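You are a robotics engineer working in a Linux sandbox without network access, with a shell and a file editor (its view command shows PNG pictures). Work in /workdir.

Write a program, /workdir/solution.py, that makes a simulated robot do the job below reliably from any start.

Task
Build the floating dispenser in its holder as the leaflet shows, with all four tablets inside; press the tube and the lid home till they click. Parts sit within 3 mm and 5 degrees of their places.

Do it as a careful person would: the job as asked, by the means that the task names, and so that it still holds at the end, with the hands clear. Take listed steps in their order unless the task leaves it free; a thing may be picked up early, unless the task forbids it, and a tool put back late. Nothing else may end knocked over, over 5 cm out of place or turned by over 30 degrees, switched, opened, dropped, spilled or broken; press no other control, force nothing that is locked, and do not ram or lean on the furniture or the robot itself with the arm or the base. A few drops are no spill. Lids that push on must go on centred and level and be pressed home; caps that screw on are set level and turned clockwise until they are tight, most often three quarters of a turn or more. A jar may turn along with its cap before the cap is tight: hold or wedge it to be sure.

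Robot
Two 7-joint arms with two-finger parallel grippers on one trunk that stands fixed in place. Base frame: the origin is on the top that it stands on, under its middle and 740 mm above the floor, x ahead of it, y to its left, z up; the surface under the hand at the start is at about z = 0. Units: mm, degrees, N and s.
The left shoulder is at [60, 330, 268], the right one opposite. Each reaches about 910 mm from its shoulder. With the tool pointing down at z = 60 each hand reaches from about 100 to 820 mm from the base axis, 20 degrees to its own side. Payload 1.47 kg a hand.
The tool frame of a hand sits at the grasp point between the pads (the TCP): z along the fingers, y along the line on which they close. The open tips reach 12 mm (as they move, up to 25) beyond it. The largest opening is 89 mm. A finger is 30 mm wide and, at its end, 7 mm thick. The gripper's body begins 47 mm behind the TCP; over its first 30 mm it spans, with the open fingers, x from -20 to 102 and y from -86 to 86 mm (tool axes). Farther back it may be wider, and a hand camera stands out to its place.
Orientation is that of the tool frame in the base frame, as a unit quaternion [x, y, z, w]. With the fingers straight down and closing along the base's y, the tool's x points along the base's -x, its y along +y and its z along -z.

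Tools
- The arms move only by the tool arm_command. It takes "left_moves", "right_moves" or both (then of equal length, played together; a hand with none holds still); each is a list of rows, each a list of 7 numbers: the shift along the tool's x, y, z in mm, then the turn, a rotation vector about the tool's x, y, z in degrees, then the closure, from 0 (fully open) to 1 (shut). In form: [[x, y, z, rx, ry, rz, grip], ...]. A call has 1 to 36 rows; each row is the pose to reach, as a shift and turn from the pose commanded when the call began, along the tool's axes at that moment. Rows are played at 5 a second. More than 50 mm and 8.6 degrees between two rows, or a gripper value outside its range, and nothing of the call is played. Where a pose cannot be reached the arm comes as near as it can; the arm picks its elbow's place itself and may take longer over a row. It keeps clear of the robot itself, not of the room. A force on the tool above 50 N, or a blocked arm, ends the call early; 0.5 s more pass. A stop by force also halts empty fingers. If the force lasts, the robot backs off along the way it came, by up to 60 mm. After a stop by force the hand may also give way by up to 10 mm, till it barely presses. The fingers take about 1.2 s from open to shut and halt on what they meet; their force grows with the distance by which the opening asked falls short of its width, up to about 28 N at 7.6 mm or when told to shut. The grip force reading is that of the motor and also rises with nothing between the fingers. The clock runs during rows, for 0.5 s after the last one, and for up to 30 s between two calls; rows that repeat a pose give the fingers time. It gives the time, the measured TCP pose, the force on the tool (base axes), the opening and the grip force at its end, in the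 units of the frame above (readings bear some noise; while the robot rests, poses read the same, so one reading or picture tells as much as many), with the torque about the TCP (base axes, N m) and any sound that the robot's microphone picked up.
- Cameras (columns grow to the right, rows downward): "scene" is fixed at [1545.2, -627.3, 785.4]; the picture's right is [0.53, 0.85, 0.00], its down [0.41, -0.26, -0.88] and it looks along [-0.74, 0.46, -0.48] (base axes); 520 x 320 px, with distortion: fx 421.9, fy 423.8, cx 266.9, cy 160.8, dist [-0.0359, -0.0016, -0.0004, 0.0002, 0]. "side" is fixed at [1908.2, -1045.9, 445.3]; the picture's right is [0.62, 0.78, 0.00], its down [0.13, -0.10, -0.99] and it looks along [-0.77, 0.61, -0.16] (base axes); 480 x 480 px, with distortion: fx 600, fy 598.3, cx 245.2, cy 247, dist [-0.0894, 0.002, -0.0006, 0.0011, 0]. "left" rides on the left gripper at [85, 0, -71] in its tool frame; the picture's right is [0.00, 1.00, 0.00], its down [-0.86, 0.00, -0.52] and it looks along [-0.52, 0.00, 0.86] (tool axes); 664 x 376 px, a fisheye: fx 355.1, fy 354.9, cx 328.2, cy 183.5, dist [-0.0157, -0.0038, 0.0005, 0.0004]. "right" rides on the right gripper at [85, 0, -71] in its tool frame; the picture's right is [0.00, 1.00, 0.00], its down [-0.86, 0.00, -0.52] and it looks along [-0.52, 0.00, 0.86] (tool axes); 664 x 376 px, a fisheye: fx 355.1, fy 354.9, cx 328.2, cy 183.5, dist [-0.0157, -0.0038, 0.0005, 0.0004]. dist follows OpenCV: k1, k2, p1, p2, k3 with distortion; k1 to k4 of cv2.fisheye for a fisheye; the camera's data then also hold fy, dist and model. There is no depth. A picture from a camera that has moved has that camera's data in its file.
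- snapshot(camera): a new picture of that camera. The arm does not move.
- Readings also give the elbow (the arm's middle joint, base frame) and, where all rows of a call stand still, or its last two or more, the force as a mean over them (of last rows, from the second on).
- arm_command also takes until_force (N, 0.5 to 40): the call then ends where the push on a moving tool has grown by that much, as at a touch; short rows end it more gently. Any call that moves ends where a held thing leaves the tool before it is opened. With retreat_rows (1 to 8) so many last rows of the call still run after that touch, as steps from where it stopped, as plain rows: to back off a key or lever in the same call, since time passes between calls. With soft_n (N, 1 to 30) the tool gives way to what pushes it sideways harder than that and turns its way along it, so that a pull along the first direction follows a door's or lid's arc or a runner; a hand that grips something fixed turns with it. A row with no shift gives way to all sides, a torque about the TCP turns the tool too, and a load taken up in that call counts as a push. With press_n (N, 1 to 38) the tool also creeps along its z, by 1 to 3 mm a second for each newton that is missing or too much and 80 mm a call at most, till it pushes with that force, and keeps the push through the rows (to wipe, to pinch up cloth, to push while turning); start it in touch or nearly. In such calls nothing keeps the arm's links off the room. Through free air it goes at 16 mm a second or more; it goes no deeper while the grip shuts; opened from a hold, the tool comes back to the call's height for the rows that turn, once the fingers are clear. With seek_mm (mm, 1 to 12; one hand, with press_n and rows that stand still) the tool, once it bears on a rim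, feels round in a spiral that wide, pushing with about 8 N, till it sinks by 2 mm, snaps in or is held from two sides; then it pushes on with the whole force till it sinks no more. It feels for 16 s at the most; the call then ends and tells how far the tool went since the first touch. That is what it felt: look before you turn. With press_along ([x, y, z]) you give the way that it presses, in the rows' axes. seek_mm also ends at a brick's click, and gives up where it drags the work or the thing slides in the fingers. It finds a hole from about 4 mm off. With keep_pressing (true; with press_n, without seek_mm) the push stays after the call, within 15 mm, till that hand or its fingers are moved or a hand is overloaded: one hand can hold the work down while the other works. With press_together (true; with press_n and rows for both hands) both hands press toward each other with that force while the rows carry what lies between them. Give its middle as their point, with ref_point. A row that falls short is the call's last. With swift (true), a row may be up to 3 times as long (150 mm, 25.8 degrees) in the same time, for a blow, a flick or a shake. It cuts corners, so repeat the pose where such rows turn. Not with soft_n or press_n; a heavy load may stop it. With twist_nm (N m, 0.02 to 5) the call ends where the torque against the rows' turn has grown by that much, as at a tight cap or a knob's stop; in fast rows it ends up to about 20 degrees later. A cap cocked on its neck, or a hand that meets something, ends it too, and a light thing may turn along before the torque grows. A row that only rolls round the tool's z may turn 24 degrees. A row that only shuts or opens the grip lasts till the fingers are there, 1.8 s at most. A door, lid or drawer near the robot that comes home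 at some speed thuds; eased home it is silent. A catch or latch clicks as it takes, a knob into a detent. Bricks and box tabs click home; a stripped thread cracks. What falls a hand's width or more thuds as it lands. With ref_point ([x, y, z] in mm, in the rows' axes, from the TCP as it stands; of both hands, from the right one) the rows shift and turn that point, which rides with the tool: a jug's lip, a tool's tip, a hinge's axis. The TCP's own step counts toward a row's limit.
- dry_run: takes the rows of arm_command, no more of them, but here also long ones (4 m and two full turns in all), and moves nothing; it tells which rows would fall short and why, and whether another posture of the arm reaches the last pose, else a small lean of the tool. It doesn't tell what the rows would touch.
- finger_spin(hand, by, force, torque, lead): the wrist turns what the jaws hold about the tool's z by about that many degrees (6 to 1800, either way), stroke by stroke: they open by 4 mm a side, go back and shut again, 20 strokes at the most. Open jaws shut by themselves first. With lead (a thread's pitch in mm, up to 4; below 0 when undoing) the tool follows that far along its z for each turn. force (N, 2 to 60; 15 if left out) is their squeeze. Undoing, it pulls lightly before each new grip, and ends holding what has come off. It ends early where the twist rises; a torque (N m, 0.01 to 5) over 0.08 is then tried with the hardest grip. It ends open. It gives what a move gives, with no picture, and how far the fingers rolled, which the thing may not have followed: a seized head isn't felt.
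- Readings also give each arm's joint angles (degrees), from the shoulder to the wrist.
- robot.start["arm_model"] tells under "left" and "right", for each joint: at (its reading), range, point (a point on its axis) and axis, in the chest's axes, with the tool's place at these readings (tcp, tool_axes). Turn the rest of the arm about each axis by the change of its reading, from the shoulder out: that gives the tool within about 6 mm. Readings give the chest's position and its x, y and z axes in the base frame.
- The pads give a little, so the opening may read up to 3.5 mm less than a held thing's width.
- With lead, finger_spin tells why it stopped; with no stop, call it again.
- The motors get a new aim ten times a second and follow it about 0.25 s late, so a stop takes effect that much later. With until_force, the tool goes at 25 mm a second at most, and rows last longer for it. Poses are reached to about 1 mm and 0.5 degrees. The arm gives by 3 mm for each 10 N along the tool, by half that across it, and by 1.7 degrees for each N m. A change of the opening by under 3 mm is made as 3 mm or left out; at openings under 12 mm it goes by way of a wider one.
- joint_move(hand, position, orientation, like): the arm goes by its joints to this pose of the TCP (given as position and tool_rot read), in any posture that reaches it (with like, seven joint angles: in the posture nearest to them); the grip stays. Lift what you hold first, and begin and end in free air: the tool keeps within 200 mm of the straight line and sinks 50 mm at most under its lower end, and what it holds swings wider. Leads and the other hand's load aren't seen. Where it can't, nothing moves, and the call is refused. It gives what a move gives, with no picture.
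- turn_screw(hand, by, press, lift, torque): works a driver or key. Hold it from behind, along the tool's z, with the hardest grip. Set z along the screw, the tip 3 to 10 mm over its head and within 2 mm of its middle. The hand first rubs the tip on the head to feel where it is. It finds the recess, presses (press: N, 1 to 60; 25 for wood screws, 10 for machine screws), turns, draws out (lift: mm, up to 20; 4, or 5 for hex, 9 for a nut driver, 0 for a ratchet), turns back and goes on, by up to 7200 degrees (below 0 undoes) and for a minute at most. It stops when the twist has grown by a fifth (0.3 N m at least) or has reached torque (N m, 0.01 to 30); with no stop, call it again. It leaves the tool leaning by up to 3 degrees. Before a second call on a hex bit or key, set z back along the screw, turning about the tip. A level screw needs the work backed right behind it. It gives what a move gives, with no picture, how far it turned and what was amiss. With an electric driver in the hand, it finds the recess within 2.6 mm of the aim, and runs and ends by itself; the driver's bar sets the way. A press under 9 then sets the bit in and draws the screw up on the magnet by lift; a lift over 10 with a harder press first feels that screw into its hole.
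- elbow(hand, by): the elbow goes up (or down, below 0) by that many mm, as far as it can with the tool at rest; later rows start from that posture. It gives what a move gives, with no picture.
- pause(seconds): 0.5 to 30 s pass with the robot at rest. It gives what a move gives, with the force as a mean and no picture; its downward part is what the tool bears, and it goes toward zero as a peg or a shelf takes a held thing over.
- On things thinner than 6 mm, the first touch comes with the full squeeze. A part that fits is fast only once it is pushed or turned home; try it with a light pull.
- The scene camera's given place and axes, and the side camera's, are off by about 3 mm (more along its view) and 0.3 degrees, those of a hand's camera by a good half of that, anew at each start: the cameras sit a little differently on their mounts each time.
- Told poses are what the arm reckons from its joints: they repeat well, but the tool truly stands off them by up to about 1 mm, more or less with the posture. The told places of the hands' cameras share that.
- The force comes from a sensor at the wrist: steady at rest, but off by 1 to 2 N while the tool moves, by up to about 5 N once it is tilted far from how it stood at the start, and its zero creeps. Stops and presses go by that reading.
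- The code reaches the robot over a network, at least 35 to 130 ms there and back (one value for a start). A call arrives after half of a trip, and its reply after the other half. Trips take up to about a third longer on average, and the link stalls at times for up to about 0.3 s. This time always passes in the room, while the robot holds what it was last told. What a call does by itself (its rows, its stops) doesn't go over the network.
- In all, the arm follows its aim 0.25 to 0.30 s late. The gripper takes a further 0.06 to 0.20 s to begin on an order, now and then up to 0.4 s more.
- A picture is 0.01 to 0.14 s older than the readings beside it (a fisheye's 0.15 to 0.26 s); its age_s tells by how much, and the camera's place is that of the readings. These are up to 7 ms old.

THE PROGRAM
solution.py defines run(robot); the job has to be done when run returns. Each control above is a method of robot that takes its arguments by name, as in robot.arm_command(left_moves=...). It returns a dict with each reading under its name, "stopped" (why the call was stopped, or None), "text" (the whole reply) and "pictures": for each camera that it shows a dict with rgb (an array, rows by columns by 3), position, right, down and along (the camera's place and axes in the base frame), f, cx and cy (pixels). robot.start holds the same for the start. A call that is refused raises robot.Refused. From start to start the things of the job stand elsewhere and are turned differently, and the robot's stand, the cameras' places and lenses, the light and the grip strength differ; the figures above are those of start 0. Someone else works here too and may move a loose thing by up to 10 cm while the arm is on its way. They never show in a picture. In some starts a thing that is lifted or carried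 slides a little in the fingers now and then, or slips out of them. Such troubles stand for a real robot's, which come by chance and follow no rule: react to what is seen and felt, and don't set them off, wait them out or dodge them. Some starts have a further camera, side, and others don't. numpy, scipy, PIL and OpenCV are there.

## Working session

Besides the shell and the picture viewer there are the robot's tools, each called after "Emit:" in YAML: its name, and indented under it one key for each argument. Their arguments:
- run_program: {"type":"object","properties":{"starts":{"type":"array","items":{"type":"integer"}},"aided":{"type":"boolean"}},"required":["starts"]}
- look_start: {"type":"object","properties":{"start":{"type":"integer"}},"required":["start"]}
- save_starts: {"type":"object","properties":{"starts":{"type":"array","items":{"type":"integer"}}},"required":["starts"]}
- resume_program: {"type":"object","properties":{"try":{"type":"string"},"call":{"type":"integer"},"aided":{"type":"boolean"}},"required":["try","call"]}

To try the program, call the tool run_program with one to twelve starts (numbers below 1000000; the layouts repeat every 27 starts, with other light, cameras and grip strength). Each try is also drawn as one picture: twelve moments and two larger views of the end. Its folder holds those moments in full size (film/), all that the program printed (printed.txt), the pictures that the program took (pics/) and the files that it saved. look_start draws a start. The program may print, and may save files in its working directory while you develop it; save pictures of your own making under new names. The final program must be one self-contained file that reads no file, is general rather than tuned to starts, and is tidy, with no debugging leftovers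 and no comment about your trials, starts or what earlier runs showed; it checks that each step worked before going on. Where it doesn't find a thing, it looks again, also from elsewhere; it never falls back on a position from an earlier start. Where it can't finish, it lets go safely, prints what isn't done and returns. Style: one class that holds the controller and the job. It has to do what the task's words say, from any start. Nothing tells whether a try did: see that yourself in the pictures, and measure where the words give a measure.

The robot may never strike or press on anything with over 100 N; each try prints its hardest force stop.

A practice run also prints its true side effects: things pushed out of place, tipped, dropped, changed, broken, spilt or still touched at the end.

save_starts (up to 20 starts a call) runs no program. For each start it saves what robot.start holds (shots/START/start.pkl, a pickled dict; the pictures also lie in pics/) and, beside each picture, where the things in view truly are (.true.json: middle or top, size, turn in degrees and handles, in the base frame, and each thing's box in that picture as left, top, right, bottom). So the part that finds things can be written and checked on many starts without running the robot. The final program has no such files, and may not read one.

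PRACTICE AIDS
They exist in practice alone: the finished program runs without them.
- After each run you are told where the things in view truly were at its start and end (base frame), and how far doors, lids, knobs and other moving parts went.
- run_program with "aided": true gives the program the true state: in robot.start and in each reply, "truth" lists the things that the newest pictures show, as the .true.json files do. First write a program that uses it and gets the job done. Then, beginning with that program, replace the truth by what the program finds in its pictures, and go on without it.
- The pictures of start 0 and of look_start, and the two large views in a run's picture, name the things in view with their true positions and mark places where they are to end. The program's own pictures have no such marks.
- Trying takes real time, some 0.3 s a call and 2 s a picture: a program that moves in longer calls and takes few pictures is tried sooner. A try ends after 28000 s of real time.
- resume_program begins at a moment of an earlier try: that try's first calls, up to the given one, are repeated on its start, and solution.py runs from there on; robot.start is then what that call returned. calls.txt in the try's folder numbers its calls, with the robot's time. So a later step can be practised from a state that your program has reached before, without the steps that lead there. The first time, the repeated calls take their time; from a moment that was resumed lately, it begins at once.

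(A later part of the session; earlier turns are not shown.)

```bash
cd /workdir; cat src/40_finding.py src/50_arms.py
```

```text
# ------------------------------------------------------------------------------------------
# Finding the holder, the leaflet and the wall
# ------------------------------------------------------------------------------------------
CELL = 5.0
GROUND = np.stack(np.meshgrid(np.arange(-100, 1400, CELL), np.arange(-900, 900, CELL), indexing="ij"), -1)


def ground_maps(views, height=0.0):
    """Maps from above: where any view shows bare table, and where the views show pale or dark."""
    points = np.dstack([GROUND, np.full(GROUND.shape[:2], height)])
    counts = {name: np.zeros(GROUND.shape[:2]) for name in ("table", "pale", "dark", "free")}
    for view in views:
        pixels = project(view, points)
        for name, count in counts.items():
            count += sample(colour_masks(view)[name].astype(np.float32), pixels) * in_picture(view, pixels, 1)
    table = ndimage.binary_opening(counts["table"] > 0.6, iterations=2)
    labels = ndimage.label(table)[0]
    table &= labels == np.bincount(labels[table], minlength=1).argmax()
    shares = {name: counts[name] / np.maximum(counts["free"], 1) * ~table for name in ("pale", "dark")}
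    return dict(table=table * 1.0, covered=(counts["free"] > 0.5) & ~table, **shares)


def best_match(layers, size, yaws):
    """Score, place and yaw at which a pattern fits best. A layer is a map and a function that
    tells which places (ahead, aside) of the pattern should show on that map."""
    steps = np.arange(-size, size + 1, CELL)
    x, y = np.meshgrid(steps, steps, indexing="ij")
    best = (-np.inf, None, None)
    for yaw in yaws:
        cos, sin, _ = level(yaw)
        score = 0
        for image, region in layers:
            kernel = region(cos * x + sin * y, abs(cos * y - sin * x)).astype(np.float32)
            score = score + cv2.filter2D(image.astype(np.float32), -1, kernel / kernel.sum(), borderType=0)
        if score.max() / len(layers) > best[0]:
            best = (score.max() / len(layers), GROUND[np.unravel_index(score.argmax(), score.shape)], yaw)
    return best


def find_holder(views):
    """The dark square plate as (x, y, yaw), or None."""
    maps = ground_maps(views, PLATE_TOP)
    dark = maps["dark"] * (np.linalg.norm(GROUND, axis=-1) > 110)
    score, place, yaw = best_match(
        [(dark, lambda ahead, aside: np.maximum(abs(ahead), aside) < PLATE_HALF),
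         (maps["table"], lambda ahead, aside: abs(np.maximum(abs(ahead), aside) - PLATE_HALF - 8) < 8)],
        110, range(-44, 46, 2))
    return np.array([*place, yaw]) if score > 0.7 else None


def find_leaflet(views):
    """The middle of the leaflet's lower edge and the way in which it leans, or None."""
    maps = ground_maps(views)
    score, place, yaw = best_match(
        [(maps["table"], lambda ahead, aside: (abs(ahead + 12) < 12) & (aside < LEAFLET_HALF)),
         (maps["pale"], lambda ahead, aside: (abs(ahead - 12) < 12) & (aside < LEAFLET_HALF)),
         (maps["covered"], lambda ahead, aside: (abs(ahead - 90) < 90) & (aside < LEAFLET_HALF)),
         (maps["table"], lambda ahead, aside: (abs(ahead - 45) < 45) & (abs(aside - LEAFLET_HALF - 15) < 15))],
        290, np.arange(-135, 135, 1.5))
    return np.array([*place, yaw]) if score > 0.75 else None


def find_wall(views, holder, leaflet):
    """The wall behind the leaflet, which runs along the table: its direction and its distance."""
    away = level(holder[2] + 90 * np.round((leaflet[2] - holder[2]) / 90))[:2]
    cells = GROUND[ground_maps(views)["table"] > 0]
    strips = np.round(cells @ [-away[1], away[0]] / 40)
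    edge = np.percentile([(cells[strips == strip] @ away).max() for strip in np.unique(strips)], 75)
    behind = leaflet[:2] + LEAFLET_DEPTH * level(leaflet[2])[:2]
    return np.append(away, 0.0), max(edge, behind @ away) + WALL_GAP


def bolt_pixels(view, holder):
    """Pixels of the holder's bolt heads near where they are expected; NaN for those not seen."""
    places, grey = bolt_places(holder), view.rgb.mean(-1)
    rows, columns = np.indices(grey.shape)
    found = np.full((4, 2), np.nan)
    for index, place in enumerate(places):
        pixel, scale = project(view, place), view.focal[0] / np.linalg.norm(place - view.pos)
        if not in_picture(view, pixel, 13 * scale) or behind_fingers(view, place[None], 6.0)[0]:
            continue
        for radius in (11.0, 9.5, 9.5, 7.6, 7.6):
            near = np.hypot(columns - pixel[0], rows - pixel[1]) < radius * scale
            low, high = np.percentile(grey[near], [25, 88])
            weight = np.clip((grey[near] - low) / (high - low + 1e-6) * 2.5 - 0.5, 0, 1) + 1e-9
            pixel = np.array([weight @ columns[near], weight @ rows[near]]) / weight.sum()
        if high > 1.3 * low:
            found[index] = pixel
    return found


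def fit_holder_and_mount(views, holder):
    """Fits the holder and the error of a hand camera's mount to the bolts in that hand's views.
    Gives both, or None where too few bolts agree."""
    mount = np.zeros(6)
    for _ in range(2):
        pixels = np.array([bolt_pixels(remounted(view, mount), holder) for view in views])
        seen = ~np.isnan(pixels[..., 0])
        if seen.sum() < 6:
            return None

        def misfit(values):
            model = np.array([project(remounted(view, values[3:]), bolt_places(values)) for view in views])
            return np.concatenate([(model - pixels)[seen].ravel(), values[3:6] * 0.15, values[6:] * 1.5])

        result = least_squares(misfit, np.concatenate([holder, mount]), loss="cauchy", f_scale=0.7)
        holder, mount = result.x[:3], result.x[3:]
    return (holder, mount) if np.percentile(abs(result.fun[:-6]), 75) < 1.0 else None


# ------------------------------------------------------------------------------------------
# Finding the loose parts
# ------------------------------------------------------------------------------------------
def rest_height(kind, lying):
    """How high the middle of a part is when it rests on the table."""
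    if lying:
        return TUBE_REST_HEIGHT if kind == "tube" else PARTS[kind].radius
    return PARTS[kind].height / 2


def lying_slant(kind):
    return TUBE_REST_SLANT if kind == "tube" else 90.0


def resting(kind, place, lying_towards=None):
    """A part at rest on the table: upright, or lying with its top towards a heading."""
    if lying_towards is None:
        return thing(kind, [*place[:2], rest_height(kind, False)])
    lean = np.radians(lying_slant(kind))
    return thing(kind, [*place[:2], rest_height(kind, True)], np.sin(lean) * level(lying_towards) + np.cos(lean) * UP)


def is_lying(part):
    return bool(45 < slant(part.axis) < 135)


def is_unusual(part):
    """Whether a part rests otherwise than it is laid out: the tube lying, the others upright."""
    return is_lying(part) != (part.kind == "tube") or slant(part.axis) > 135


def patch_maps(view, colour):
    """A view's patches of one colour, and four layers: how well each pixel suits the inside of
    such a part, how well its surroundings, whether it shows table, and whether it is in sight."""
    masks = colour_masks(view)
    if (colour, "patches") not in masks:
        solid = cv2.morphologyEx(masks[colour].astype(np.uint8), cv2.MORPH_CLOSE, np.ones((3, 3), np.uint8)) > 0
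        labels = ndimage.label(ndimage.binary_fill_holes(solid) & ~solid)[0]
        holes = (labels > 0) & (np.bincount(labels.ravel())[labels] < 0.06 * labels.size)
        patches = solid | holes
        solid |= holes & ~masks["table"]
        inside = np.where(solid, 1.0, np.where(masks["table"], 0.0, 0.4))
        around = np.where(masks["table"], 1.0, np.where(solid, 0.0, 0.75))
        layers = np.dstack([inside, around, masks["table"], masks["free"]]) * masks["free"][..., None]
        masks[colour, "patches"] = patches, cv2.GaussianBlur(layers.astype(np.float32), (0, 0), 0.8)
    return masks[colour, "patches"]


def silhouette(view, part, core=False):
    """A part's convex outline in a view. Its core leaves out what may be lost in the shade."""
    shape = PARTS[part.kind]
    corners = circles(shape.core if core else shape.outline, 24)[0] @ frame_along(part.axis).T + part.centre
    if core and shape.colour == "pale" and part.kind != "float":
        corners = corners[corners[:, 2] > 0.3 * corners[:, 2].max()]
    return cv2.convexHull(project(view, corners).astype(np.float32), clockwise=False)[:, 0]


def covers(view, part, point, margin):
    """Whether a point lies within a part's silhouette, widened by `margin` pixels."""
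    return cv2.pointPolygonTest(silhouette(view, part), tuple(map(float, project(view, point))), True) > -margin


def rim_pixels(hull, widening):
    """Evenly spaced pixels round a convex outline that is widened by so many pixels."""
    hull = np.vstack([hull, hull[:1]])
    run = np.append(0, np.cumsum(np.linalg.norm(np.diff(hull, axis=0), axis=1)))
    rim = np.column_stack([np.interp(np.linspace(0, run[-1], 48, endpoint=False), run, each) for each in hull.T])
    return rim + widening * unit(np.roll(rim, -1, 0) - np.roll(rim, 1, 0))[:, ::-1] * [1, -1]


def outline_match(view, part, span, count=9):
    """Slides a part's outline over the table by up to `span`. Gives the best match with the
    view's colours, the share of the outline that is in sight, and the shift."""
    steps = np.linspace(-span, span, count)
    shifts = np.stack(np.meshgrid(steps, steps, 0.0), -1).reshape(-1, 3)
    slide = (project(view, part.centre + shifts) - project(view, part.centre))[:, None]
    slack = view.focal[0] / np.linalg.norm(part.centre - view.pos) * (0.6 + 0.7 * span / (count - 1))
    layers, core = patch_maps(view, PARTS[part.kind].colour)[1], rim_pixels(silhouette(view, part, True), -0.5 - slack)
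    inner, deeper = sample(layers, slide + core), sample(layers, slide + 0.6 * core + 0.4 * core.mean(0))
    outer = sample(layers, slide + rim_pixels(silhouette(view, part), 2.0 + slack))
    seen = np.minimum(inner[..., 3].mean(1), outer[..., 3].mean(1))
    filled = (inner[..., 0] * (1 - 0.5 * deeper[..., 2])).sum(1) / (inner[..., 3].sum(1) + 1)
    apart = outer[..., 1].sum(1) / (outer[..., 3].sum(1) + 1)
    score = (filled + apart - 1) * (outer[..., 2].mean(1) > 0.3 * seen) * (seen > 0.3)
    best = score.argmax()
    return score[best], seen[best], shifts[best]


def is_gone(view, part):
    """Whether a view shows bare table where a part is thought to be. A tablet in the shade may
    have the table's colour, but it is lighter than what lies round it."""
    core = rim_pixels(silhouette(view, part, True), 0.0)
    inside = np.array([share * core + (1 - share) * core.mean(0) for share in (0.3, 0.6)])
    if sample(patch_maps(view, "pale")[1], inside)[..., 2].mean() < (0.7 if part.kind == "float" else 0.5):
        return False
    light, around = colour_masks(view)["light"], rim_pixels(silhouette(view, part), 4.0)
    return np.median(sample(light, inside)) < np.median(sample(light, around[None])) + 0.3


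def patch_middles(view, colour):
    """Middle pixel and inner radius of each patch of a colour that has table beside it."""
    patches, layers = patch_maps(view, colour)
    depth = cv2.GaussianBlur(ndimage.distance_transform_edt(np.pad(patches, 1))[1:-1, 1:-1], (0, 0), 1.5)
    peaks = np.argwhere((depth == ndimage.maximum_filter(depth, 9)) & (depth > 2))
    middles = []
    for row, column in sorted(peaks, key=lambda peak: -depth[tuple(peak)]):
        pixel, radius = np.array([column, row]), depth[row, column]
        ring = pixel + (1.5 * radius + 3) * circles([(1, 0)], 24)[0][None, :, :2]
        if sample(layers, ring)[0, :, 2].mean() > 0.15 and all(
                np.linalg.norm(pixel - other) > 1.2 * size for other, size in middles):
            middles.append((pixel, radius))
    return middles


def fitted_poses(view, kind, pixel, radius, allowed):
    """The best upright and the best lying pose of a part at a patch with that inner radius."""
    shape = PARTS[kind]
    for headings in [[None]] if kind == "float" else [[None], range(0, 180, 15)]:
        place = at_height(view, pixel, rest_height(kind, headings[0] is not None))
        distance = np.linalg.norm(place - view.pos)
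        width, narrowest = radius * distance / view.focal[0], 0.35 * min(shape.radius, shape.height / 2)
        if not allowed(place) or distance > 3 * view.pos[2] or not narrowest < width < 1.35 * shape.radius + 4:
            continue
        size, best = max(shape.radius, shape.height / 2), None
        for span, turns in ((0.6 * size, headings), (0.15 * size, (-6, 0, 6)), (0.05 * size, (-2, 0, 2))):
            options = turns if best is None else [None] if best[1] is None else [best[1] + each for each in turns]
            best = max(((outline_match(view, resting(kind, place, each), span), each) for each in options),
                       key=lambda match: match[0][0])
            place = place + best[0][2]
            if best[0][0] < 0.35:
                break
        if best[0][0] > 0.5 and best[0][1] > 0.5:
            part = resting(kind, place, best[1])
            part.view = view
            yield part


def fit_at_rest(view, part):
    """Fits a loose part to its edges. Where few of them are found, it may rest in another way."""
    def best_fit(axes, lying):
        errors = [(0, 4.0), (1, 4.0)] + [(5, 4.0)] * lying
        guesses = [thing(kind, at_height(view, project(view, part.centre), rest_height(kind, lying)), axis)
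                   for kind in PARTS if LOOKS_LIKE.get(kind, kind) == part.kind for axis in axes]
        return max((fit_edges([view], guess, twists_along(np.eye(3), *errors), len(errors)) for guess in guesses),
                   key=lambda each: each.support)

    best = best_fit([part.axis], is_lying(part))
    if best.support < 0.5 and part.kind != "float":
        axes = [UP, -UP] if is_lying(part) else [resting(part.kind, part.centre, each).axis for each in range(0, 180, 15)]
        other = best_fit(axes, not is_lying(part))
        best = other if other.support > max(best.support + 0.2, 0.6) else best
    if part.kind in OPEN_END and not is_lying(best):
        best.axis = cup_axis(view, best)
    return best


def cup_axis(view, cup):
    """The axis of a standing sleeve or lid, by whether a dark inner wall shows within its upper rim."""
    top = PARTS[cup.kind].height / 2
    rim, wall = (surface_values(view, colour_masks(view)["light"], thing(cup.kind, cup.centre), rings)[0]
                 for rings in ([(24.7, top)], [(19, top), (21, top)]))
    if len(wall) < 80:
        return cup.axis
    return UP * OPEN_END[cup.kind] * (1 if np.median(rim) - np.percentile(wall, 15) > 0.38 else -1)


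def surface_values(view, image, part, rings):
    """An image's values on circles round a part's axis, and how squarely the wall faces the camera there."""
    points, tangents = (each @ frame_along(part.axis).T for each in circles(rings, 48))
    facing = (np.cross(tangents, part.axis) * unit(view.pos - part.centre - points)).sum(1)
< truncated lines 281-296 >
...axis


def other_way_round(part):
    return part.axis * [-1, -1, 1] if is_lying(part) else -part.axis


def tints(views, disc):
    """How green a disc looks in each view, the table being 1: tablets are tinted, the ballast is bare metal."""
    found = []
    for view in views:
        face = PARTS[disc.kind].height / 2 * np.sign((view.pos - disc.centre) @ disc.axis)
        image = np.dstack([colour_masks(view)["green"], view.smooth.max(-1)])
        values = surface_values(view, image, disc, [(4, face), (9, face)])[0]
        if len(values) > 60 and np.median(values[:, 1]) < 245:
            found.append(np.median(values[:, 0]))
    return found


def stack_height(view, tablet):
    """How high the top tablet in the tube reaches, by how large its dark disc looks from above."""
    heights = np.arange(10.0, 135.0)
    rings = circles([(PARTS["tablet"].radius, height) for height in heights], 72)[0] + tablet.centre * [1, 1, 0]
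    light = sample(colour_masks(view)["light"], project(view, rings).reshape(len(heights), 72, 2))
    light = ndimage.gaussian_filter1d(light, 1, axis=1, mode="wrap")
    edge = heights[ndimage.gaussian_filter1d(light, 2, axis=0, order=1).argmax(0)]
    return np.median(edge + np.roll(edge, 36)) / 2 + 2.3


def is_seated(view, part):
    """Whether a view from above shows a part in its place in the dispenser."""
    shape = PARTS[part.kind]
    if part.kind == "tablet":
        return min(tints([view], part), default=1.0) > TINT_LIMIT - 0.05 and stack_height(view, part) > top_of(part) - 9
    colour = colour_masks(view)[shape.colour].astype(np.float32)
    face = surface_values(view, colour, part, [np.array(TOP_FACES[part.kind]) - [0.0, shape.height / 2]])[0]
    return face.sum() > 0.6 * len(face) and (part.kind in DROPPED_IN or fit_from_above(view, part).support > 0.3)


def fit_from_above(view, part):
    return fit_edges([view], part, twists_along(np.eye(3), (0, 2.5), (1, 2.5), (2, 0.7)), 2, seen_from_above(part.kind))


def fit_on_edge(view, sleeve):
    """The best fit of the ballast as standing on its edge in the sleeve's pocket."""
    shape = PARTS["ballast"]
    edges = SimpleNamespace(**{**vars(shape), "rims": np.array([(17.0, -5.0), (17.0, 5.0)])})
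    centre, twists = [*sleeve.centre[:2], shape.seat + shape.radius], twists_along(np.eye(3), (0, 1.5), (1, 1.5), (5, 6.0))
    return max((fit_edges([view], thing("ballast", centre, level(angle)), twists, 3, edges) for angle in range(0, 180, 20)),
               key=lambda each: each.support)


def find_parts(views, kinds, allowed, built=()):
    """The loose parts of these kinds in some views, at `allowed` places and apart from those `built` in."""
    shapes = {"tablet" if kind == "ballast" else kind for kind in kinds}
    candidates = [part for view in views for colour in {PARTS[kind].colour for kind in shapes}
                  for pixel, radius in patch_middles(view, colour) for kind in shapes if PARTS[kind].colour == colour
                  for part in fitted_poses(view, kind, pixel, radius, allowed) if allowed(part.centre)]
    for part in candidates:
        matches = np.array([outline_match(view, part, 3.0 if len(views) > 1 else 0.5, 5)[:2] for view in views])
        matches[:, 0] -= 0.12 * is_unusual(part)
        part.match = max(matches[:, 0] * (matches[:, 1] > 0.5))
        part.weight = (np.maximum(matches[:, 0] - 0.4, 0) ** 2 * matches[:, 1]).sum()
    found = []
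    for part in sorted(candidates, key=lambda each: -each.weight):
        if part.match > 0.6 and not any(is_gone(view, part) for view in views) and not any(
                covers(part.view, other, part.centre, 2) or np.linalg.norm(part.centre - other.centre) < 25
                for other in [*built, *found]):
            found.append(part)
    for part in found:
        part.pointing = slot_evidence(views, part) if part.kind == "tube" else np.zeros(3)
        part.tints = tints(views, part) if part.kind == "tablet" else []
    return found


# ------------------------------------------------------------------------------------------
# Arm postures and free space
# ------------------------------------------------------------------------------------------
def arm_chain(model, readings):
    """An arm's joints in the base frame."""
    chest, chest_axes = np.array(readings["chest position"], float), np.array(readings["chest axes"], float)
    axes = unit(np.array(model["axis"], float) @ chest_axes)
    cross = np.array([np.cross(np.eye(3), axis) for axis in axes])
    return SimpleNamespace(
        zero=np.array(model["at"], float), limits=np.array(model["range"], float), axes=axes, cross=cross,
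        square=cross @ cross, points=np.array(model["point"], float) @ chest_axes + chest,
        tcp=np.array(model["tcp"], float) @ chest_axes + chest,
        rot=(np.array(model["tool_axes"], float) @ chest_axes).T)


def forward(chain, angles):
    """Tool position and orientation, and each joint's place and axis."""
    change = np.radians(angles - chain.zero)[:, None, None]
    turns = np.eye(3) + np.sin(change) * chain.cross + (1 - np.cos(change)) * chain.square
    rot, shift, points, axes = np.eye(3), np.zeros(3), np.empty((7, 3)), np.empty((7, 3))
    for index in range(7):
        points[index], axes[index] = rot @ chain.points[index] + shift, rot @ chain.axes[index]
        rot = rot @ turns[index]
        shift = points[index] - rot @ chain.points[index]
    return rot @ chain.tcp + shift, rot @ chain.rot, points, axes


def follow(chain, angles, pos, rot, elbow_up=False):
    """The joint angles that the arm takes on moving to a pose, or None if it can't get there."""
    for _ in range(25 if elbow_up else 6):
        tcp, now, points, axes = forward(chain, angles)
        error = np.concatenate([(pos - tcp) / 300, np.radians(turn_between(now, rot))])
        jacobian = np.vstack([np.cross(axes, tcp - points).T / 300, axes.T])
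        if elbow_up:
            error, jacobian = np.append(error, -np.radians(angles[2])), np.vstack([jacobian, np.eye(7)[2]])
        if np.linalg.norm(error) < 2e-3:
            inside = (angles > chain.limits[:, 0] + 5).all() and (angles < chain.limits[:, 1] - 5).all()
            return angles if inside and angles[3] > STRAIGHTEST_ELBOW else None
        step = np.degrees(jacobian.T @ np.linalg.solve(jacobian @ jacobian.T + 1e-5 * np.eye(len(error)), error))
        angles = angles + step / max(1.0, abs(step).max() / 25)
    return None


def polar(chain, hand, pos, rot):
    """A pose as azimuth about the shoulder, radius, height, wrist roll and tilt."""
    offset, (yaw, tilt) = pos - chain.points[0], yaw_and_tilt(rot)
    azimuth = heading(offset)
    return np.array([azimuth, np.hypot(*offset[:2]), pos[2], SIDE[hand] * (yaw - azimuth) % 360, tilt])


def cartesian(chain, hand, place):
    azimuth, radius, height, roll, tilt = place
    pos = chain.points[0] * [1, 1, 0] + radius * level(azimuth) + height * UP
    return pos, attitude(azimuth + SIDE[hand] * roll, tilt)


def natural_posture(chain, hand, pos, rot):
    """Joint angles for a pose with the elbow up, or None."""
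    azimuth, _, _, roll, _ = polar(chain, hand, pos, rot)
    return follow(chain, np.array([-SIDE[hand] * azimuth, 10, 0, 110, 0, 60, roll - 180.0]), pos, rot, True)


def ways_between(begin, end):
    """Lines through polar places from one to another: the direct one, then ever wider detours."""
    yield begin, end
    top = max(begin[2], end[2])
    for height in (top, top + 50, 240, top + 110, 310, top + 200):
        for widest, nearest, farthest, lean in ((180, 0, 999, 1), (180, 300, 560, 1), (50, 400, 520, 1),
                                                (50, 380, 480, 0), (180, 520, 560, 0)):
            yield begin, *(np.array([np.clip(each[0], -widest, widest), np.clip(each[1], nearest, farthest), height,
                                     each[3], each[4] * lean]) for each in (begin, end)), end


def sweep(chain, hand, begin, end):
    """Poses a row apart on the line between two polar places."""
    change = end - begin
    length = np.linalg.norm([np.radians(change[0]) * max(begin[1], end[1]), change[1], change[2]])
    rotation = np.hypot(change[0] + SIDE[hand] * change[3], change[4])
    count = int(np.ceil(max(length / ROW_SHIFT, rotation / ROW_TURN) - 0.01))
    return [cartesian(chain, hand, begin + change * step / count) for step in range(1, count + 1)]


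def hand_balls(opening):
    """The fingers and the rest of the hand as balls (x, y, z, radius) in the tool frame."""
    tip, half = tip_reach(opening), opening / 2
    fingers = [(x, side * (half + 3.5), tip - back, 4) for side in (-1, 1) for x in (-11, 0, 11) for back in (4, 14)]
    fingers += [(x, side * (half + 7), tip - back, 8) for side in (-1, 1) for x in (-8, 8) for back in (27, 42)]
    body = [(0, side * (half + 22), z, 20) for side in (-1, 1) for z in (-45, -68)]
    body += [(0, y, -88, 38) for y in (-25, 25)] + [(0, 0, -130, 48), (0, 0, -180, 52), (55, 0, -110, 20)]
    body += [(84, y, z, 21) for y in (-14, 14) for z in (-68, -85)]
    return np.array(fingers, float), np.array(body, float)


def arm_balls(chain, angles):
    """The upper arm, the elbow's housings, the forearm and the wrist as balls."""
    _, _, points, axes = forward(chain, angles)
    shoulder, elbow, wrist = points[1], points[3], points[5]
    shares = np.linspace(0, 1, 6)[1:, None]
    centres = [shoulder + shares * (elbow - shoulder), elbow + shares * (wrist - elbow),
               elbow + 55 * axes[3], elbow - 45 * axes[3], wrist + 40 * axes[5], wrist - 40 * axes[5], points[6]]
    return np.column_stack([np.vstack(centres), [75] * 5 + [85, 80, 70, 60, 60] + [50] * 5])


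def shoulder_balls(chain, angles):
    """An arm's pedestal and the housings of its shoulder, with the room that the robot keeps round them."""
    _, _, points, axes = forward(chain, angles)
    upper_arm = points[1] + 130 * unit(points[3] - points[1])
    return np.array([[*points[1] + along * axes[1], 75] for along in (-70, 0, 70)]
                    + [[*upper_arm + along * axes[1], 50] for along in (-90, 90)]
                    + [[*points[1][:2], height, PEDESTAL_RADIUS] for height in range(0, 240, 40)])


def placed_balls(balls, pos, rot):
    return np.column_stack([balls[:, :3] @ rot.T + pos, balls[:, 3]])


def drum(centre, axis, radius, height):
    """Distance function of a cylinder."""
    def distance(points):
        along = (points - centre) @ axis
        out = np.linalg.norm(points - centre - along[:, None] * axis, axis=1) - radius
        over = abs(along) - height / 2
        return np.hypot(np.maximum(out, 0), np.maximum(over, 0)) + np.minimum(np.maximum(out, over), 0)
    return distance


def block(faces):
    """Distance function of a convex solid given as (point, outward normal) of each face."""
    normals = np.array([normal for _, normal in faces])
    offsets = np.array([np.dot(point, normal) for point, normal in faces])
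    return lambda points: (points @ normals.T - offsets).max(1)


def ball_cluster(balls):
    return lambda points: (np.linalg.norm(points[:, None] - balls[:, :3], axis=-1) - balls[:, 3]).min(1)


def box(low, high, centre=(0.0, 0.0, 0.0), yaw=0.0):
    axes = turn([0, 0, yaw]).T
    return [(centre + np.array(corner) @ axes, sign * axis) for corner, sign in ((low, -1), (high, 1)) for axis in axes]


def part_solid(part):
    return drum(part.centre, part.axis, PARTS[part.kind].radius, PARTS[part.kind].height)


def floor_at(height):
    return block([(height * UP, UP)])


def holder_solids(holder):
    centre = np.array([*holder[:2], 0.0])
    return dict(
        plate=block(box((-PLATE_HALF, -PLATE_HALF, -99), (PLATE_HALF, PLATE_HALF, BOLT_TOP), centre, holder[2])),
        socket=drum(centre, UP, SOCKET_RADIUS, 2 * SOCKET_TOP))


def furniture(holder, leaflet, wall):
    """Distance functions of the holder, the leaflet, the wall and the robot's camera mast."""
    edge, lean = np.array([*leaflet[:2], 0.0]), np.radians(LEAFLET_LEAN)
    board = (edge, np.sin(lean) * UP - np.cos(lean) * level(leaflet[2]))
    stand = box((-5, -LEAFLET_HALF - 5, -99), (LEAFLET_DEPTH, LEAFLET_HALF + 5, LEAFLET_TOP), edge, leaflet[2])
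    return dict(
        holder_solids(holder), leaflet=block(stand + [board]), wall=block([(wall[0] * wall[1], -wall[0])]),
        mast_foot=drum(np.zeros(3), UP, 53, 90), mast_plate=block(box((-130, -28, 75), (79, 28, 107))),
        mast=drum(np.array([-85.0, 0.0, 400.0]), unit(np.array([-85.0, 0.0, 294.0])), 24, 720))


def clearances(balls, obstacles):
    """Least gap to each obstacle, for each of several sets of balls."""
    flat = np.reshape(balls, (-1, 4))
    return np.array([(distance(flat[:, :3]) - flat[:, 3]).reshape(len(balls), -1).min(1) for distance in obstacles])


def is_clear(gaps, room):
    """Whether a move keeps that much room, or no less than it has at its ends."""
    return (gaps.min(1) > np.minimum(gaps[:, [0, -1]].min(1) - 2, room)).all()


def grasp_position(part, rot, lowest):
    """Where the TCP goes to take a part across its axis, the fingers ending `lowest` short of its far end."""
    shape = PARTS[part.kind]
    far = -part.axis if part.axis @ rot[:, 2] < 0.1 else part.axis
    sin, cos = abs(far @ rot[:, 0]), max(far @ rot[:, 2], 1e-3)
    aside, depth = min(10.0, 15 * sin / cos), 10 * sin ** 2
    pad = [np.sign(far @ rot[:, 0]) * aside, 0.0, tip_reach(shape.width) - depth]
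    pos = part.centre + far * (shape.height / 2 - lowest - (15 - aside) * sin - depth * cos) - rot @ pad
    corner = pos[2] + tip_reach(shape.width) * rot[2, 2] - 15 * abs(rot[2, 0])
    return pos + UP * max(0.0, 3.0 - corner)


def hover_position(part, pos, rot):
    """The place clear of the table's things from which the hand goes to `pos` at a part."""
    way = unit(UP - rot[:, 2])
    top = part.centre[2] + (PARTS[part.kind].radius if is_lying(part) else PARTS[part.kind].height / 2)
    return pos + way * max(40.0, (max(LOOSE_TOP + 45, top + 50) - pos[2]) / way[2])


def in_tool(part, pos, rot):
    return thing(part.kind, (part.centre - pos) @ rot, part.axis @ rot)


def in_base(part, pos, rot):
    return thing(part.kind, pos + rot @ part.centre, rot @ part.axis)


def righting_tilt(held, goal=0.0):
    """The least tilt of the tool at which the axis of the part that it holds slants by `goal`."""
    axis = TOOL_DOWN @ held.axis
    lean = np.degrees(np.arctan2(axis[0], axis[2]))
    return min(wrap(lean - goal), wrap(lean + goal), key=abs)


def part_balls(part):
    points = circles(PARTS[part.kind].outline, 12)[0] @ frame_along(part.axis).T + part.centre
    return np.column_stack([points, np.full(len(points), 2.0)])


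def looking_at(point, distance, rot, off_axis):
    """TCP position from which the hand's camera sees a point so many degrees off the fingers' direction."""
    sight = rot @ [-np.sin(np.radians(off_axis)), 0.0, np.cos(np.radians(off_axis))]
    return point - distance * sight - rot @ CAMERA_PLACE
```

```bash
cd /workdir; sed -n 1,450p src/60_job.py
```

```text
# ------------------------------------------------------------------------------------------
# The job
# ------------------------------------------------------------------------------------------
class Setback(Exception):
    """A step went otherwise than planned; the job goes on from a fresh look."""


class Cramped(Setback):
    """No plan was found within the usual margins."""


class HeldUp(Setback):
    """The arm did not follow its rows, though it met nothing."""


class DispenserBuilder:
    def __init__(self, robot):
        self.robot, self.readings = robot, robot.start
        self.chains = {hand: arm_chain(robot.start["arm_model"][hand], robot.start) for hand in HANDS}
        self.opening = dict.fromkeys(HANDS, FULL_OPENING)
        self.mounts = {hand: np.zeros(6) for hand in HANDS}
        self.calibrated = set()
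        self.sockets = {}            # the dispenser's axis, as each hand has seen it since the last step
        self.parking, self.parked_arm = {}, {}
        self.active = None           # the hand that is away from its parking place
        self.held = None             # the part in the active hand, in the tool frame
        self.loose, self.built = [], []
        self.unchecked = None        # the hand that has yet to see the last of the built parts in its place
        self.clicked = False         # since the last part went in
        self.setbacks = 0            # likewise
        self.slack = 0.0             # how much of the room kept round the robot itself may be used up
        self.silent = []             # parts that were pressed without a click
        self.barred = []             # poses at which a hand was held up
        self.refused = []            # postures from which the elbow could not be set right
        self.chance = np.random.default_rng(0)
        self.focus = np.zeros(3)     # where a missing part is looked for first
        self.holder = self.table = self.furniture = None

    def note(self, text):
        print(f"{self.readings['clock']:6.1f} s  {text}", file=LOG, flush=True)
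        if text.startswith("setback"): print(f"{self.readings['clock']:6.1f} s  {text[:100]}"); self.dump()

    # ---- readings and plain moves ------------------------------------------------------------
    def pose(self, hand):
        return (np.array(self.readings[hand + "_position"], float),
                Rotation.from_quat(self.readings[hand + "_tool_rot"]).as_matrix())

    def angles(self, hand):
        return np.array(self.readings[hand + "_joint angles"], float)

    def width(self, hand):
        return self.readings[hand + "_gripper_width"]

    def play(self, hand, poses, **options):
        """Plays poses as rows. Tells whether the call was stopped at a touch that was asked for."""
        for first in range(0, len(poses), CALL_ROWS):
            pos, rot = self.pose(hand)
            rows = [[*(place - pos) @ rot, *turn_between(rot, facing) @ rot, 1 - self.opening[hand] / FULL_OPENING]
                    for place, facing in poses[first:first + CALL_ROWS]]
            self.readings = self.robot.arm_command(**{hand + "_moves": np.array(rows).tolist()}, **options)
            stopped = self.readings["stopped"]
            self.clicked |= "snap" in self.readings["text"].partition("heard:")[2]
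            if "heard" in self.readings["text"]: self.debug("heard", self.readings["text"].partition("heard")[2].splitlines()[0])
            if self.held and self.width(hand) < PARTS[self.held.kind].width - 12:
                self.debug("slip", stopped, self.pose(hand)[0], self.width(hand))
                raise Setback(f"the {self.held.kind} slipped out of the fingers")
            if stopped and options:
                return True
            miss = np.linalg.norm(self.pose(hand)[0] - poses[:first + CALL_ROWS][-1][0])
            if stopped or (miss > 12 and "press_n" not in options):
                self.debug("short", hand, self.pose(hand)[0], poses[:first + CALL_ROWS][-1][0], self.angles(hand), self.readings["text"].splitlines()[-2][:200])
                self.barred += [(hand, *self.pose(hand)), (hand, *poses[-1])]
                raise Setback(stopped) if stopped else HeldUp("the arm fell short")
        return False

    def straight(self, hand, pos, rot=None, step=ROW_SHIFT, **options):
        begin, facing = self.pose(hand)
        rotation = np.zeros(3) if rot is None else turn_between(facing, rot)
        count = int(np.ceil(max(np.linalg.norm(pos - begin) / step, np.linalg.norm(rotation) / ROW_TURN, 1)))
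        shares = np.minimum(np.arange(1, count + 2) / count, 1)
        return self.play(hand, [(begin + share * (pos - begin), turn(share * rotation) @ facing) for share in shares],
                         **options)

    def settle(self, hand, pos, rot):
        """Goes to a pose nearby and corrects what the arm leaves over."""
        for _ in range(4):
            if np.linalg.norm(self.pose(hand)[0] - pos) < 0.45:
                break
            self.straight(hand, pos, rot, step=15)

    def feel(self, hand, pos, force, rot=None):
        """Goes slowly towards a place; tells whether something was touched on the way."""
        return self.straight(hand, pos, rot, step=5, until_force=force)

    def set_fingers(self, hand, opening):
        self.opening[hand] = min(opening, FULL_OPENING)
        self.play(hand, [self.pose(hand)] * 3)

    def joint_move(self, hand, pos, rot, posture):
        self.readings = self.robot.joint_move(
            hand=hand, position=pos.tolist(), orientation=Rotation.from_matrix(rot).as_quat().tolist(),
            like=posture.tolist())
        if self.readings["stopped"]:
            raise Setback(self.readings["stopped"])

    def look(self, hand):
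        picture = self.robot.snapshot(camera=hand)["pictures"][hand]
        self.pics = getattr(self, "pics", -1) + 1
        print(self.pics, hand, self.width(hand), *self.mounts[hand], file=PICS, flush=True)
        return remounted(make_view(picture, self.width(hand)), self.mounts[hand])

    # ---- free space and routes -----------------------------------------------------------------
    def obstacles(self, hand, without=()):
        """What is in the way of a hand, apart from some parts and pieces of furniture."""
        return ([distance for name, distance in self.furniture.items() if name not in without]
                + [part_solid(part) for part in self.loose + self.built if not any(part is each for each in without)]
                + [drum(self.chains[hand].points[0] * [1, 1, 0], UP, PEDESTAL_RADIUS - self.slack / 3, 680)]
                + [self.parked_solid(OTHER[hand])])

    def parked_solid(self, hand):
        return ball_cluster(self.parked_arm[hand] - [0, 0, 0, self.slack])

    def arm_gaps(self, hand, postures):
        """Gaps between the arm's links and the room, the assembly and the other arm."""
        things = [*self.furniture.values(), *map(part_solid, self.built), floor_at(0.0)]
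        return clearances([arm_balls(self.chains[hand], each) for each in postures],
                          things + [self.parked_solid(OTHER[hand])])

    def hand_gaps(self, hand, poses, opening, held=None, without=(), floor=None):
        """Gaps between the hand, with what it holds, and all else."""
        fingers, body = hand_balls(opening)
        balls = np.vstack([fingers, body] + ([part_balls(held)] if held else []))
        gaps = clearances([placed_balls(balls, *pose) for pose in poses], self.obstacles(hand, without))
        low = clearances([placed_balls(body if floor is None else balls, *pose) for pose in poses], [floor_at(floor or 0.0)])
        return np.vstack([gaps, low])

    def postures_along(self, hand, angles, poses):
        """The postures that the arm takes along poses, or None if it can't follow them."""
        postures = [angles]
        for pos, rot in poses:
            postures.append(follow(self.chains[hand], postures[-1], pos, rot))
            if postures[-1] is None or abs(postures[-1] - postures[-2]).max() > 25:
                return None
        return postures

    def spare(self, hand, pos, rot, *ends):
        """The least room (mm) and joint range (degrees) that the arm, with its elbow up, has to spare
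        on its way from a pose to some places; below zero if it can't go there."""
        postures = [natural_posture(self.chains[hand], hand, pos, rot)]
        for end in ends if postures[0] is not None else ():
            line = np.linspace(pos, end, int(np.linalg.norm(end - pos) / 30) + 2)[1:]
            postures += self.postures_along(hand, postures[0], [(place, rot) for place in line]) or [None]
        if any(each is None for each in postures):
            return -1.0
        elbow, wrist = np.array(postures)[:, [3, 5]].T
        return min(elbow.min() - STRAIGHTEST_ELBOW - 3, 171 + self.slack / 6 - elbow.max(), wrist.min() - 12,
                   self.arm_gaps(hand, postures).min() - 9)

    def workable(self, options, now=True):
        """Sorts options (cost, hand, pos, rot, ends, ...) and leaves those that the arm can do, the
        easy ones first. With `now`, there has to be a way from where it is to the first of `ends`;
        without, only easy ones count."""
        tight = []
        for option in sorted(options, key=lambda each: each[0]):
            spare = self.spare(*option[1:4], *option[4])
            if 0 <= spare < 8:
                tight.append(option)
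            elif spare >= 8 and (not now or self.route(option[1], option[4][0], option[3]) is not None):
                yield option
        yield from (each for each in tight if now and self.route(each[1], each[4][0], each[3]) is not None)

    def can_swing(self, hand, first, last):
        """Whether there is room to go from one posture to another by the joints."""
        between = np.linspace(first, last, 7)
        gaps = self.hand_gaps(hand, [forward(self.chains[hand], each)[:2] for each in between], self.width(hand), self.held)
        return is_clear(gaps, 15) and is_clear(self.arm_gaps(hand, between), 8)

    def with_elbow_up(self, hand, angles):
        """A posture without the elbow's sideways drift, if that matters and there is room to take it."""
        chain = self.chains[hand]
        posture = follow(chain, angles, *forward(chain, angles)[:2], elbow_up=True)
        if posture is None or abs(posture - angles).max() < 8 or any(abs(each - angles).max() < 4 for each in self.refused):
            return angles
        return posture if self.can_swing(hand, angles, posture) else angles

    def route(self, hand, pos, rot):
        """The lowest clear way to a pose, as legs between which the elbow is set right, or None."""
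        chain, angles = self.chains[hand], self.angles(hand)
        begin, end = polar(chain, hand, *self.pose(hand)), polar(chain, hand, pos, rot)
        begin[3] = angles[6] + 180 + wrap(begin[3] - angles[6] - 180)
        opening = max(self.width(hand), self.opening[hand])
        for corners in ways_between(begin, end):
            legs = [leg for leg in (sweep(chain, hand, *pair) for pair in zip(corners, corners[1:])) if leg]
            if not is_clear(self.hand_gaps(hand, sum(legs, [self.pose(hand)]), opening, self.held, floor=LOOSE_TOP), 20):
                continue
            postures = [angles]
            for leg in legs:
                more = self.postures_along(hand, self.with_elbow_up(hand, postures[-1]), leg)
                if more is None:
                    break
                postures += more
            else:
                gaps = self.arm_gaps(hand, postures)
                if is_clear(gaps, 8) and gaps[:, -1].min() > 5 and postures[-1][5] > 0:
                    return legs
        return None

    def raise_elbow(self, hand):
        """Sets the elbow right where that is due; tells whether the arm is now as planned."""
        angles = self.angles(hand)
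        posture = self.with_elbow_up(hand, angles)
        try:
            if posture is not angles:
                self.joint_move(hand, *self.pose(hand), posture)
        except self.robot.Refused:
            self.debug("refused", hand, angles, posture)
            self.refused.append(angles)
            return False
        return True

    def travel(self, hand, pos, rot):
        """Moves a hand through free air, after parking the other one."""
        if self.active not in (hand, None):
            self.park(self.active)
        legs = self.route(hand, pos, rot)
        if legs is None:
            raise Cramped("no clear way for the arm")
        self.active = hand
        for leg in legs:
            if not self.raise_elbow(hand):
                return self.travel(hand, pos, rot)
            self.play(hand, leg + leg[-1:])
        self.raise_elbow(hand)

    def park(self, hand):
        """Takes a hand to its parking place, by its joints if there is no other way."""
        chain, roll = self.chains[hand], np.clip(self.angles(hand)[6] + 180, 45, 315)
        pos, rot = cartesian(chain, hand, [*self.parking[hand], roll, 0.0])
        try:
            self.travel(hand, pos, rot)
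        except (Cramped, HeldUp):
            posture = natural_posture(chain, hand, pos, rot)
            if not self.can_swing(hand, self.angles(hand), posture):
                raise
            self.joint_move(hand, pos, rot, posture)
        self.active = hand if self.held else None

    def choose_parking(self, hand):
        """A place high up and as far to the hand's own side as the wall allows."""
        chain = self.chains[hand]
        for outward, radius in ((40, 390), (25, 390), (10, 390), (0, 360), (-10, 320), (-20, 320)):
            place = [SIDE[hand] * outward, radius, 380.0]
            poses = [cartesian(chain, hand, [*place, roll, 0.0]) for roll in range(45, 360, 45)]
            body = [placed_balls(hand_balls(FULL_OPENING)[1], *pose) for pose in poses]
            posture = natural_posture(chain, hand, *poses[3])
            balls = np.vstack([*body, arm_balls(chain, posture)])
            if clearances([balls], self.furniture.values()).min() > 25:
                break
        self.parking[hand] = place
        self.parked_arm[hand] = np.vstack([balls + [0, 0, 0, 15], shoulder_balls(chain, posture)])

    def effort(self, hand, pos, rot):
        """Rough cost of bringing a hand to a pose. It grows near the arm's limits and where the hand
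        was held up before, and after setbacks it is blurred so that other choices get their turn."""
        now, then = (polar(self.chains[hand], hand, *pose) for pose in (self.pose(hand), (pos, rot)))
        strain = (max(0.0, abs(then[3] - 180) - 135) / 10 + max(0.0, abs(then[1] - 440) - 150) / 50
                  + max(0.0, -SIDE[hand] * then[0] - 55) / 10)
        strain += 5 * sum(other == hand and np.linalg.norm(place - pos) < 100
                          and np.linalg.norm(turn_between(facing, rot)) < 35 for other, place, facing in self.barred)
        return (abs(then[3] - self.angles(hand)[6] - 180) / 90 + abs(then[0] - now[0]) / 90 + strain
                + 2 * (hand != self.active) + self.setbacks * self.chance.random())

    # ---- looking -------------------------------------------------------------------------------
    def survey(self):
        """Looks over the table with both hands and finds the furniture and the parts."""
        order = sorted(HANDS, key=lambda hand: SIDE[hand] * self.pose(hand)[0][1])
        for hand in order:
            self.straight(hand, np.maximum(self.pose(hand)[0], [-np.inf, -np.inf, LEAFLET_TOP + 65]))
        views, leaflet = [], None
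        for count, (place, tilt) in enumerate(SURVEY_POSES, 1):
            for hand in order:
                pos, rot = np.array(place, float) * [1, SIDE[hand], 1], attitude(0.0, tilt)
                self.joint_move(hand, pos, rot, natural_posture(self.chains[hand], hand, pos, rot))
                views.append(self.look(hand))
            if count >= 2:
                self.holder, leaflet = find_holder(views), find_leaflet(views)
                if self.holder is not None and leaflet is not None:
                    break
        else:
            raise Setback("the holder and the leaflet were not both found")
        self.table = cv2.convexHull(GROUND[ground_maps(views)["table"] > 0].astype(np.float32))
        self.furniture = furniture(self.holder, leaflet, find_wall(views, self.holder, leaflet))
        self.debug_room = (leaflet, find_wall(views, self.holder, leaflet))
        self.update(views)
        self.note(f"holder at {self.holder[:2].round()}, {len(self.loose)} parts in sight")
        for hand in HANDS:
            self.choose_parking(hand)
        for hand in HANDS:
            self.park(hand)

    def is_open_table(self, place, margin=0.0):
        """Whether a place is on the table, within reach and clear of the furniture."""
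        shoulders = min(np.hypot(*(place - chain.points[0])[:2]) for chain in self.chains.values())
        point = np.array([[place[0], place[1], 20.0]])
        return (cv2.pointPolygonTest(self.table, (float(place[0]), float(place[1])), True) > 25 + margin
                and 75 + margin < shoulders < 950
                and all(self.furniture[name](point)[0] > 8 + margin for name in ("leaflet", "socket", "mast_foot")))

    def update(self, views):
        """Brings the list of loose parts up to date with what some views show."""
        wanted = [LOOKS_LIKE.get(kind, kind) for kind in BUILD_ORDER[len(self.built):]]
        kept = [part for part in self.loose if not any(is_gone(view, part) for view in views)]
        self.loose = []
        for part in find_parts(views, wanted, self.is_open_table, self.built):
            twins = [old for old in kept if np.linalg.norm(old.centre - part.centre) < 30]
            kept = [old for old in kept if not any(old is twin for twin in twins)]
            for twin in twins:
                part.pointing, part.tints = part.pointing + twin.pointing, part.tints + twin.tints
            if part.pointing @ part.axis < 0:
                part.axis = other_way_round(part)
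            known = sum(other.kind == part.kind for other in self.loose + kept)
            is_piece = part.kind == "tablet" and any(
                covers(part.view, old, part.centre, 2) for old in kept if old.kind in ("tube", "float"))
            if twins or not is_piece and (part.match > 0.8 or known < wanted.count(part.kind) + (part.kind == "tablet")):
                self.loose.append(part)
        self.loose += kept

    def forget(self, *parts):
        self.loose = [each for each in self.loose if not any(each is part for part in parts)]

    def viewpoints(self, point, distance, tilts, off_axis, hands=HANDS, yaws=range(0, 360, 15), nearest=0):
        """Poses at least `nearest` ahead of the trunk from which a hand's camera sees a point, the handiest first."""
        options = []
        for hand in hands:
            for rank, rot in ((rank, attitude(yaw, tilt)) for rank, tilt in enumerate(tilts) for yaw in yaws):
                pos = looking_at(point, distance, rot, off_axis)
                if pos[0] > nearest and self.hand_gaps(hand, [(pos, rot)], FULL_OPENING, floor=LOOSE_TOP).min() > 20:
                    options.append((self.effort(hand, pos, rot) + 2 * rank, hand, pos, rot, [pos]))
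        return (option[1:4] for option in self.workable(options))

    def calibrate(self, hand):
        """Measures the holder and the mount of a hand's camera from several sides."""
        point, views, yaws = np.array([*self.holder[:2], BOLT_TOP]), [], []
        while len(views) < 5:
            others = [yaw for yaw in range(0, 360, 15)
                      if all(abs(wrap(yaw - each)) > 55 + 30 * (len(yaws) < 3) for each in yaws)]
            _, pos, rot = next(self.viewpoints(point, 210, (0, -20), 20, [hand], others), (None, None, None))
            if pos is None:
                break
            self.travel(hand, pos, rot)
            views.append(self.look(hand))
            yaws.append(yaw_and_tilt(rot)[0])
            result = fit_holder_and_mount(views, self.holder) if len(views) >= 3 else None
            if result:
                self.holder, self.mounts[hand] = result[0], self.mounts[hand] + result[1]
                self.sockets[hand] = self.holder[:2]
                self.furniture.update(holder_solids(self.holder))
                self.calibrated.add(hand)
                self.debug("calibrated", hand, *result, len(views))
                return
        self.note(f"setback: the {hand} hand has no good view of the holder")

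    def candidates(self, kind):
        """The loose parts that may be of a kind. The ballast is the disc with the least tint."""
        parts = [part for part in self.loose if part.kind == LOOKS_LIKE.get(kind, kind)]
        if kind != "ballast" or not parts:
            return parts
        tint, palest = min(((np.median(part.tints or TINT_LIMIT), part) for part in parts), key=lambda each: each[0])
        return [palest] if tint < TINT_LIMIT or len(parts) > BUILD_ORDER.count("tablet") else []

    def search(self, kind):
        """Looks over the table, outwards from the focus, till a part of that kind is in sight."""
        cells = np.array([[*cell, 10.0] for cell in GROUND[::8, ::8].reshape(-1, 2)])
        cells = cells[[self.is_open_table(cell) for cell in cells]]
        while len(cells) and not self.candidates(kind):
            point = cells[np.linalg.norm(cells - self.focus, axis=1).argmin()]
            unseen = np.linalg.norm(cells - point, axis=1) > 60
            for hand, pos, rot in self.viewpoints(point, 400, (-15, 10), 22, nearest=170):
                self.opening[hand] = FULL_OPENING
                self.travel(hand, pos, rot)
                view = self.look(hand)
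                self.update([view])
                unseen &= ~(in_picture(view, project(view, cells), 45) & ~behind_fingers(view, cells, 6.0)
                            & (sight_lines(view, project(view, cells))[:, 2] < -0.7))
                break
            cells = cells[unseen]
        if not self.candidates(kind):
            if kind == BUILD_ORDER[len(self.built)] and self.active:
                self.count_in(self.active)
            raise Setback(f"no {kind} is on the table")

    def locate(self, hand, part):
        """Measures a loose part from close by; None if it is no longer there."""
        view = self.look(hand)
        self.update([view])
        near = [each for each in self.loose if each.kind == part.kind and np.linalg.norm(each.centre - part.centre) < 30]
        for each in near:
            fit = fit_at_rest(view, each)
            match = outline_match(view, fit, 1.0, 3)[0]
            self.debug("locate", each.kind, fit.centre, fit.centre - each.centre, slant(each.axis), slant(fit.axis), fit.support, float(match), each.view is view, each.tints[:2], each.pointing @ each.axis, self.pics)
            if match + fit.support > 0.9:
                each.centre, each.axis = fit.centre, fit.axis
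                each.pointing = fit.axis if each.kind in OPEN_END else each.pointing
                return each
        self.forget(*near)
        return None

    def measure_held(self, hand):
        """Measures how the part sits in the fingers; tells whether that worked."""
        view, (pos, rot) = self.look(hand), self.pose(hand)
        best = None
        for doubt in (1, 3):
            twists = twists_along(rot, (0, 3.0 * doubt), (2, 3.0 * doubt), (4, 5.0 * doubt), (1, 0.7), (3, 0.5))
            fit = fit_edges([view], in_base(self.held, pos, rot), twists, 3)
            self.debug("held", fit.kind, in_tool(fit, pos, rot).centre, in_tool(fit, pos, rot).centre - self.held.centre, righting_tilt(in_tool(fit, pos, rot)), fit.support, self.width(hand), self.pics)
            best = fit if best is None or fit.support > max(best.support + 0.1, 0.42) else best
            if best.support > 0.55:
                break
        if best.support > 0.3:
            self.held = in_tool(best, pos, rot)
        return best.support > 0.3

    def inspect(self, hand):
        """Looks down on the assembly and measures where its axis stands. Tells whether that
        worked and, if its newest part is unchecked, whether that is in its place."""
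        top = max(self.built, key=top_of)
        point = np.array([*top.centre[:2], top_of(top)])
        self.opening[hand] = FULL_OPENING
        for _, pos, rot in islice(self.viewpoints(point, 135, (-15, 0), 17, [hand]), 0, 12, 4):
            self.travel(hand, pos, rot)
            view = self.look(hand)
            fit = fit_from_above(view, top)
            newest = thing(self.built[-1].kind, [*fit.centre[:2], self.built[-1].centre[2]])
            self.debug("inspect", hand, top.kind, fit.centre, fit.support, self.built[-1].kind, len(self.built), self.pics, is_seated(view, newest), *([float(stack_height(view, newest) - top_of(newest)), np.array(tints([view], newest))] if newest.kind == "tablet" else []))
            if fit.support > 0.45 and (not self.unchecked or is_seated(view, newest)):
                self.sockets[hand] = fit.centre[:2]
                for part in self.built:
                    part.centre[:2] = fit.centre[:2]
                return True
        return False

    def find_axis(self, hand):
        """Has a hand measure where the next part is to go."""
        if not self.built:
            self.calibrate(hand)
        elif not self.inspect(hand):
            raise Setback("the dispenser is not seen as it should be")

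    # ---- planning ------------------------------------------------------------------------------
    def grasps(self, part, lowest, hands, attitudes, without=(), penalty=lambda rot: 0.0):
```

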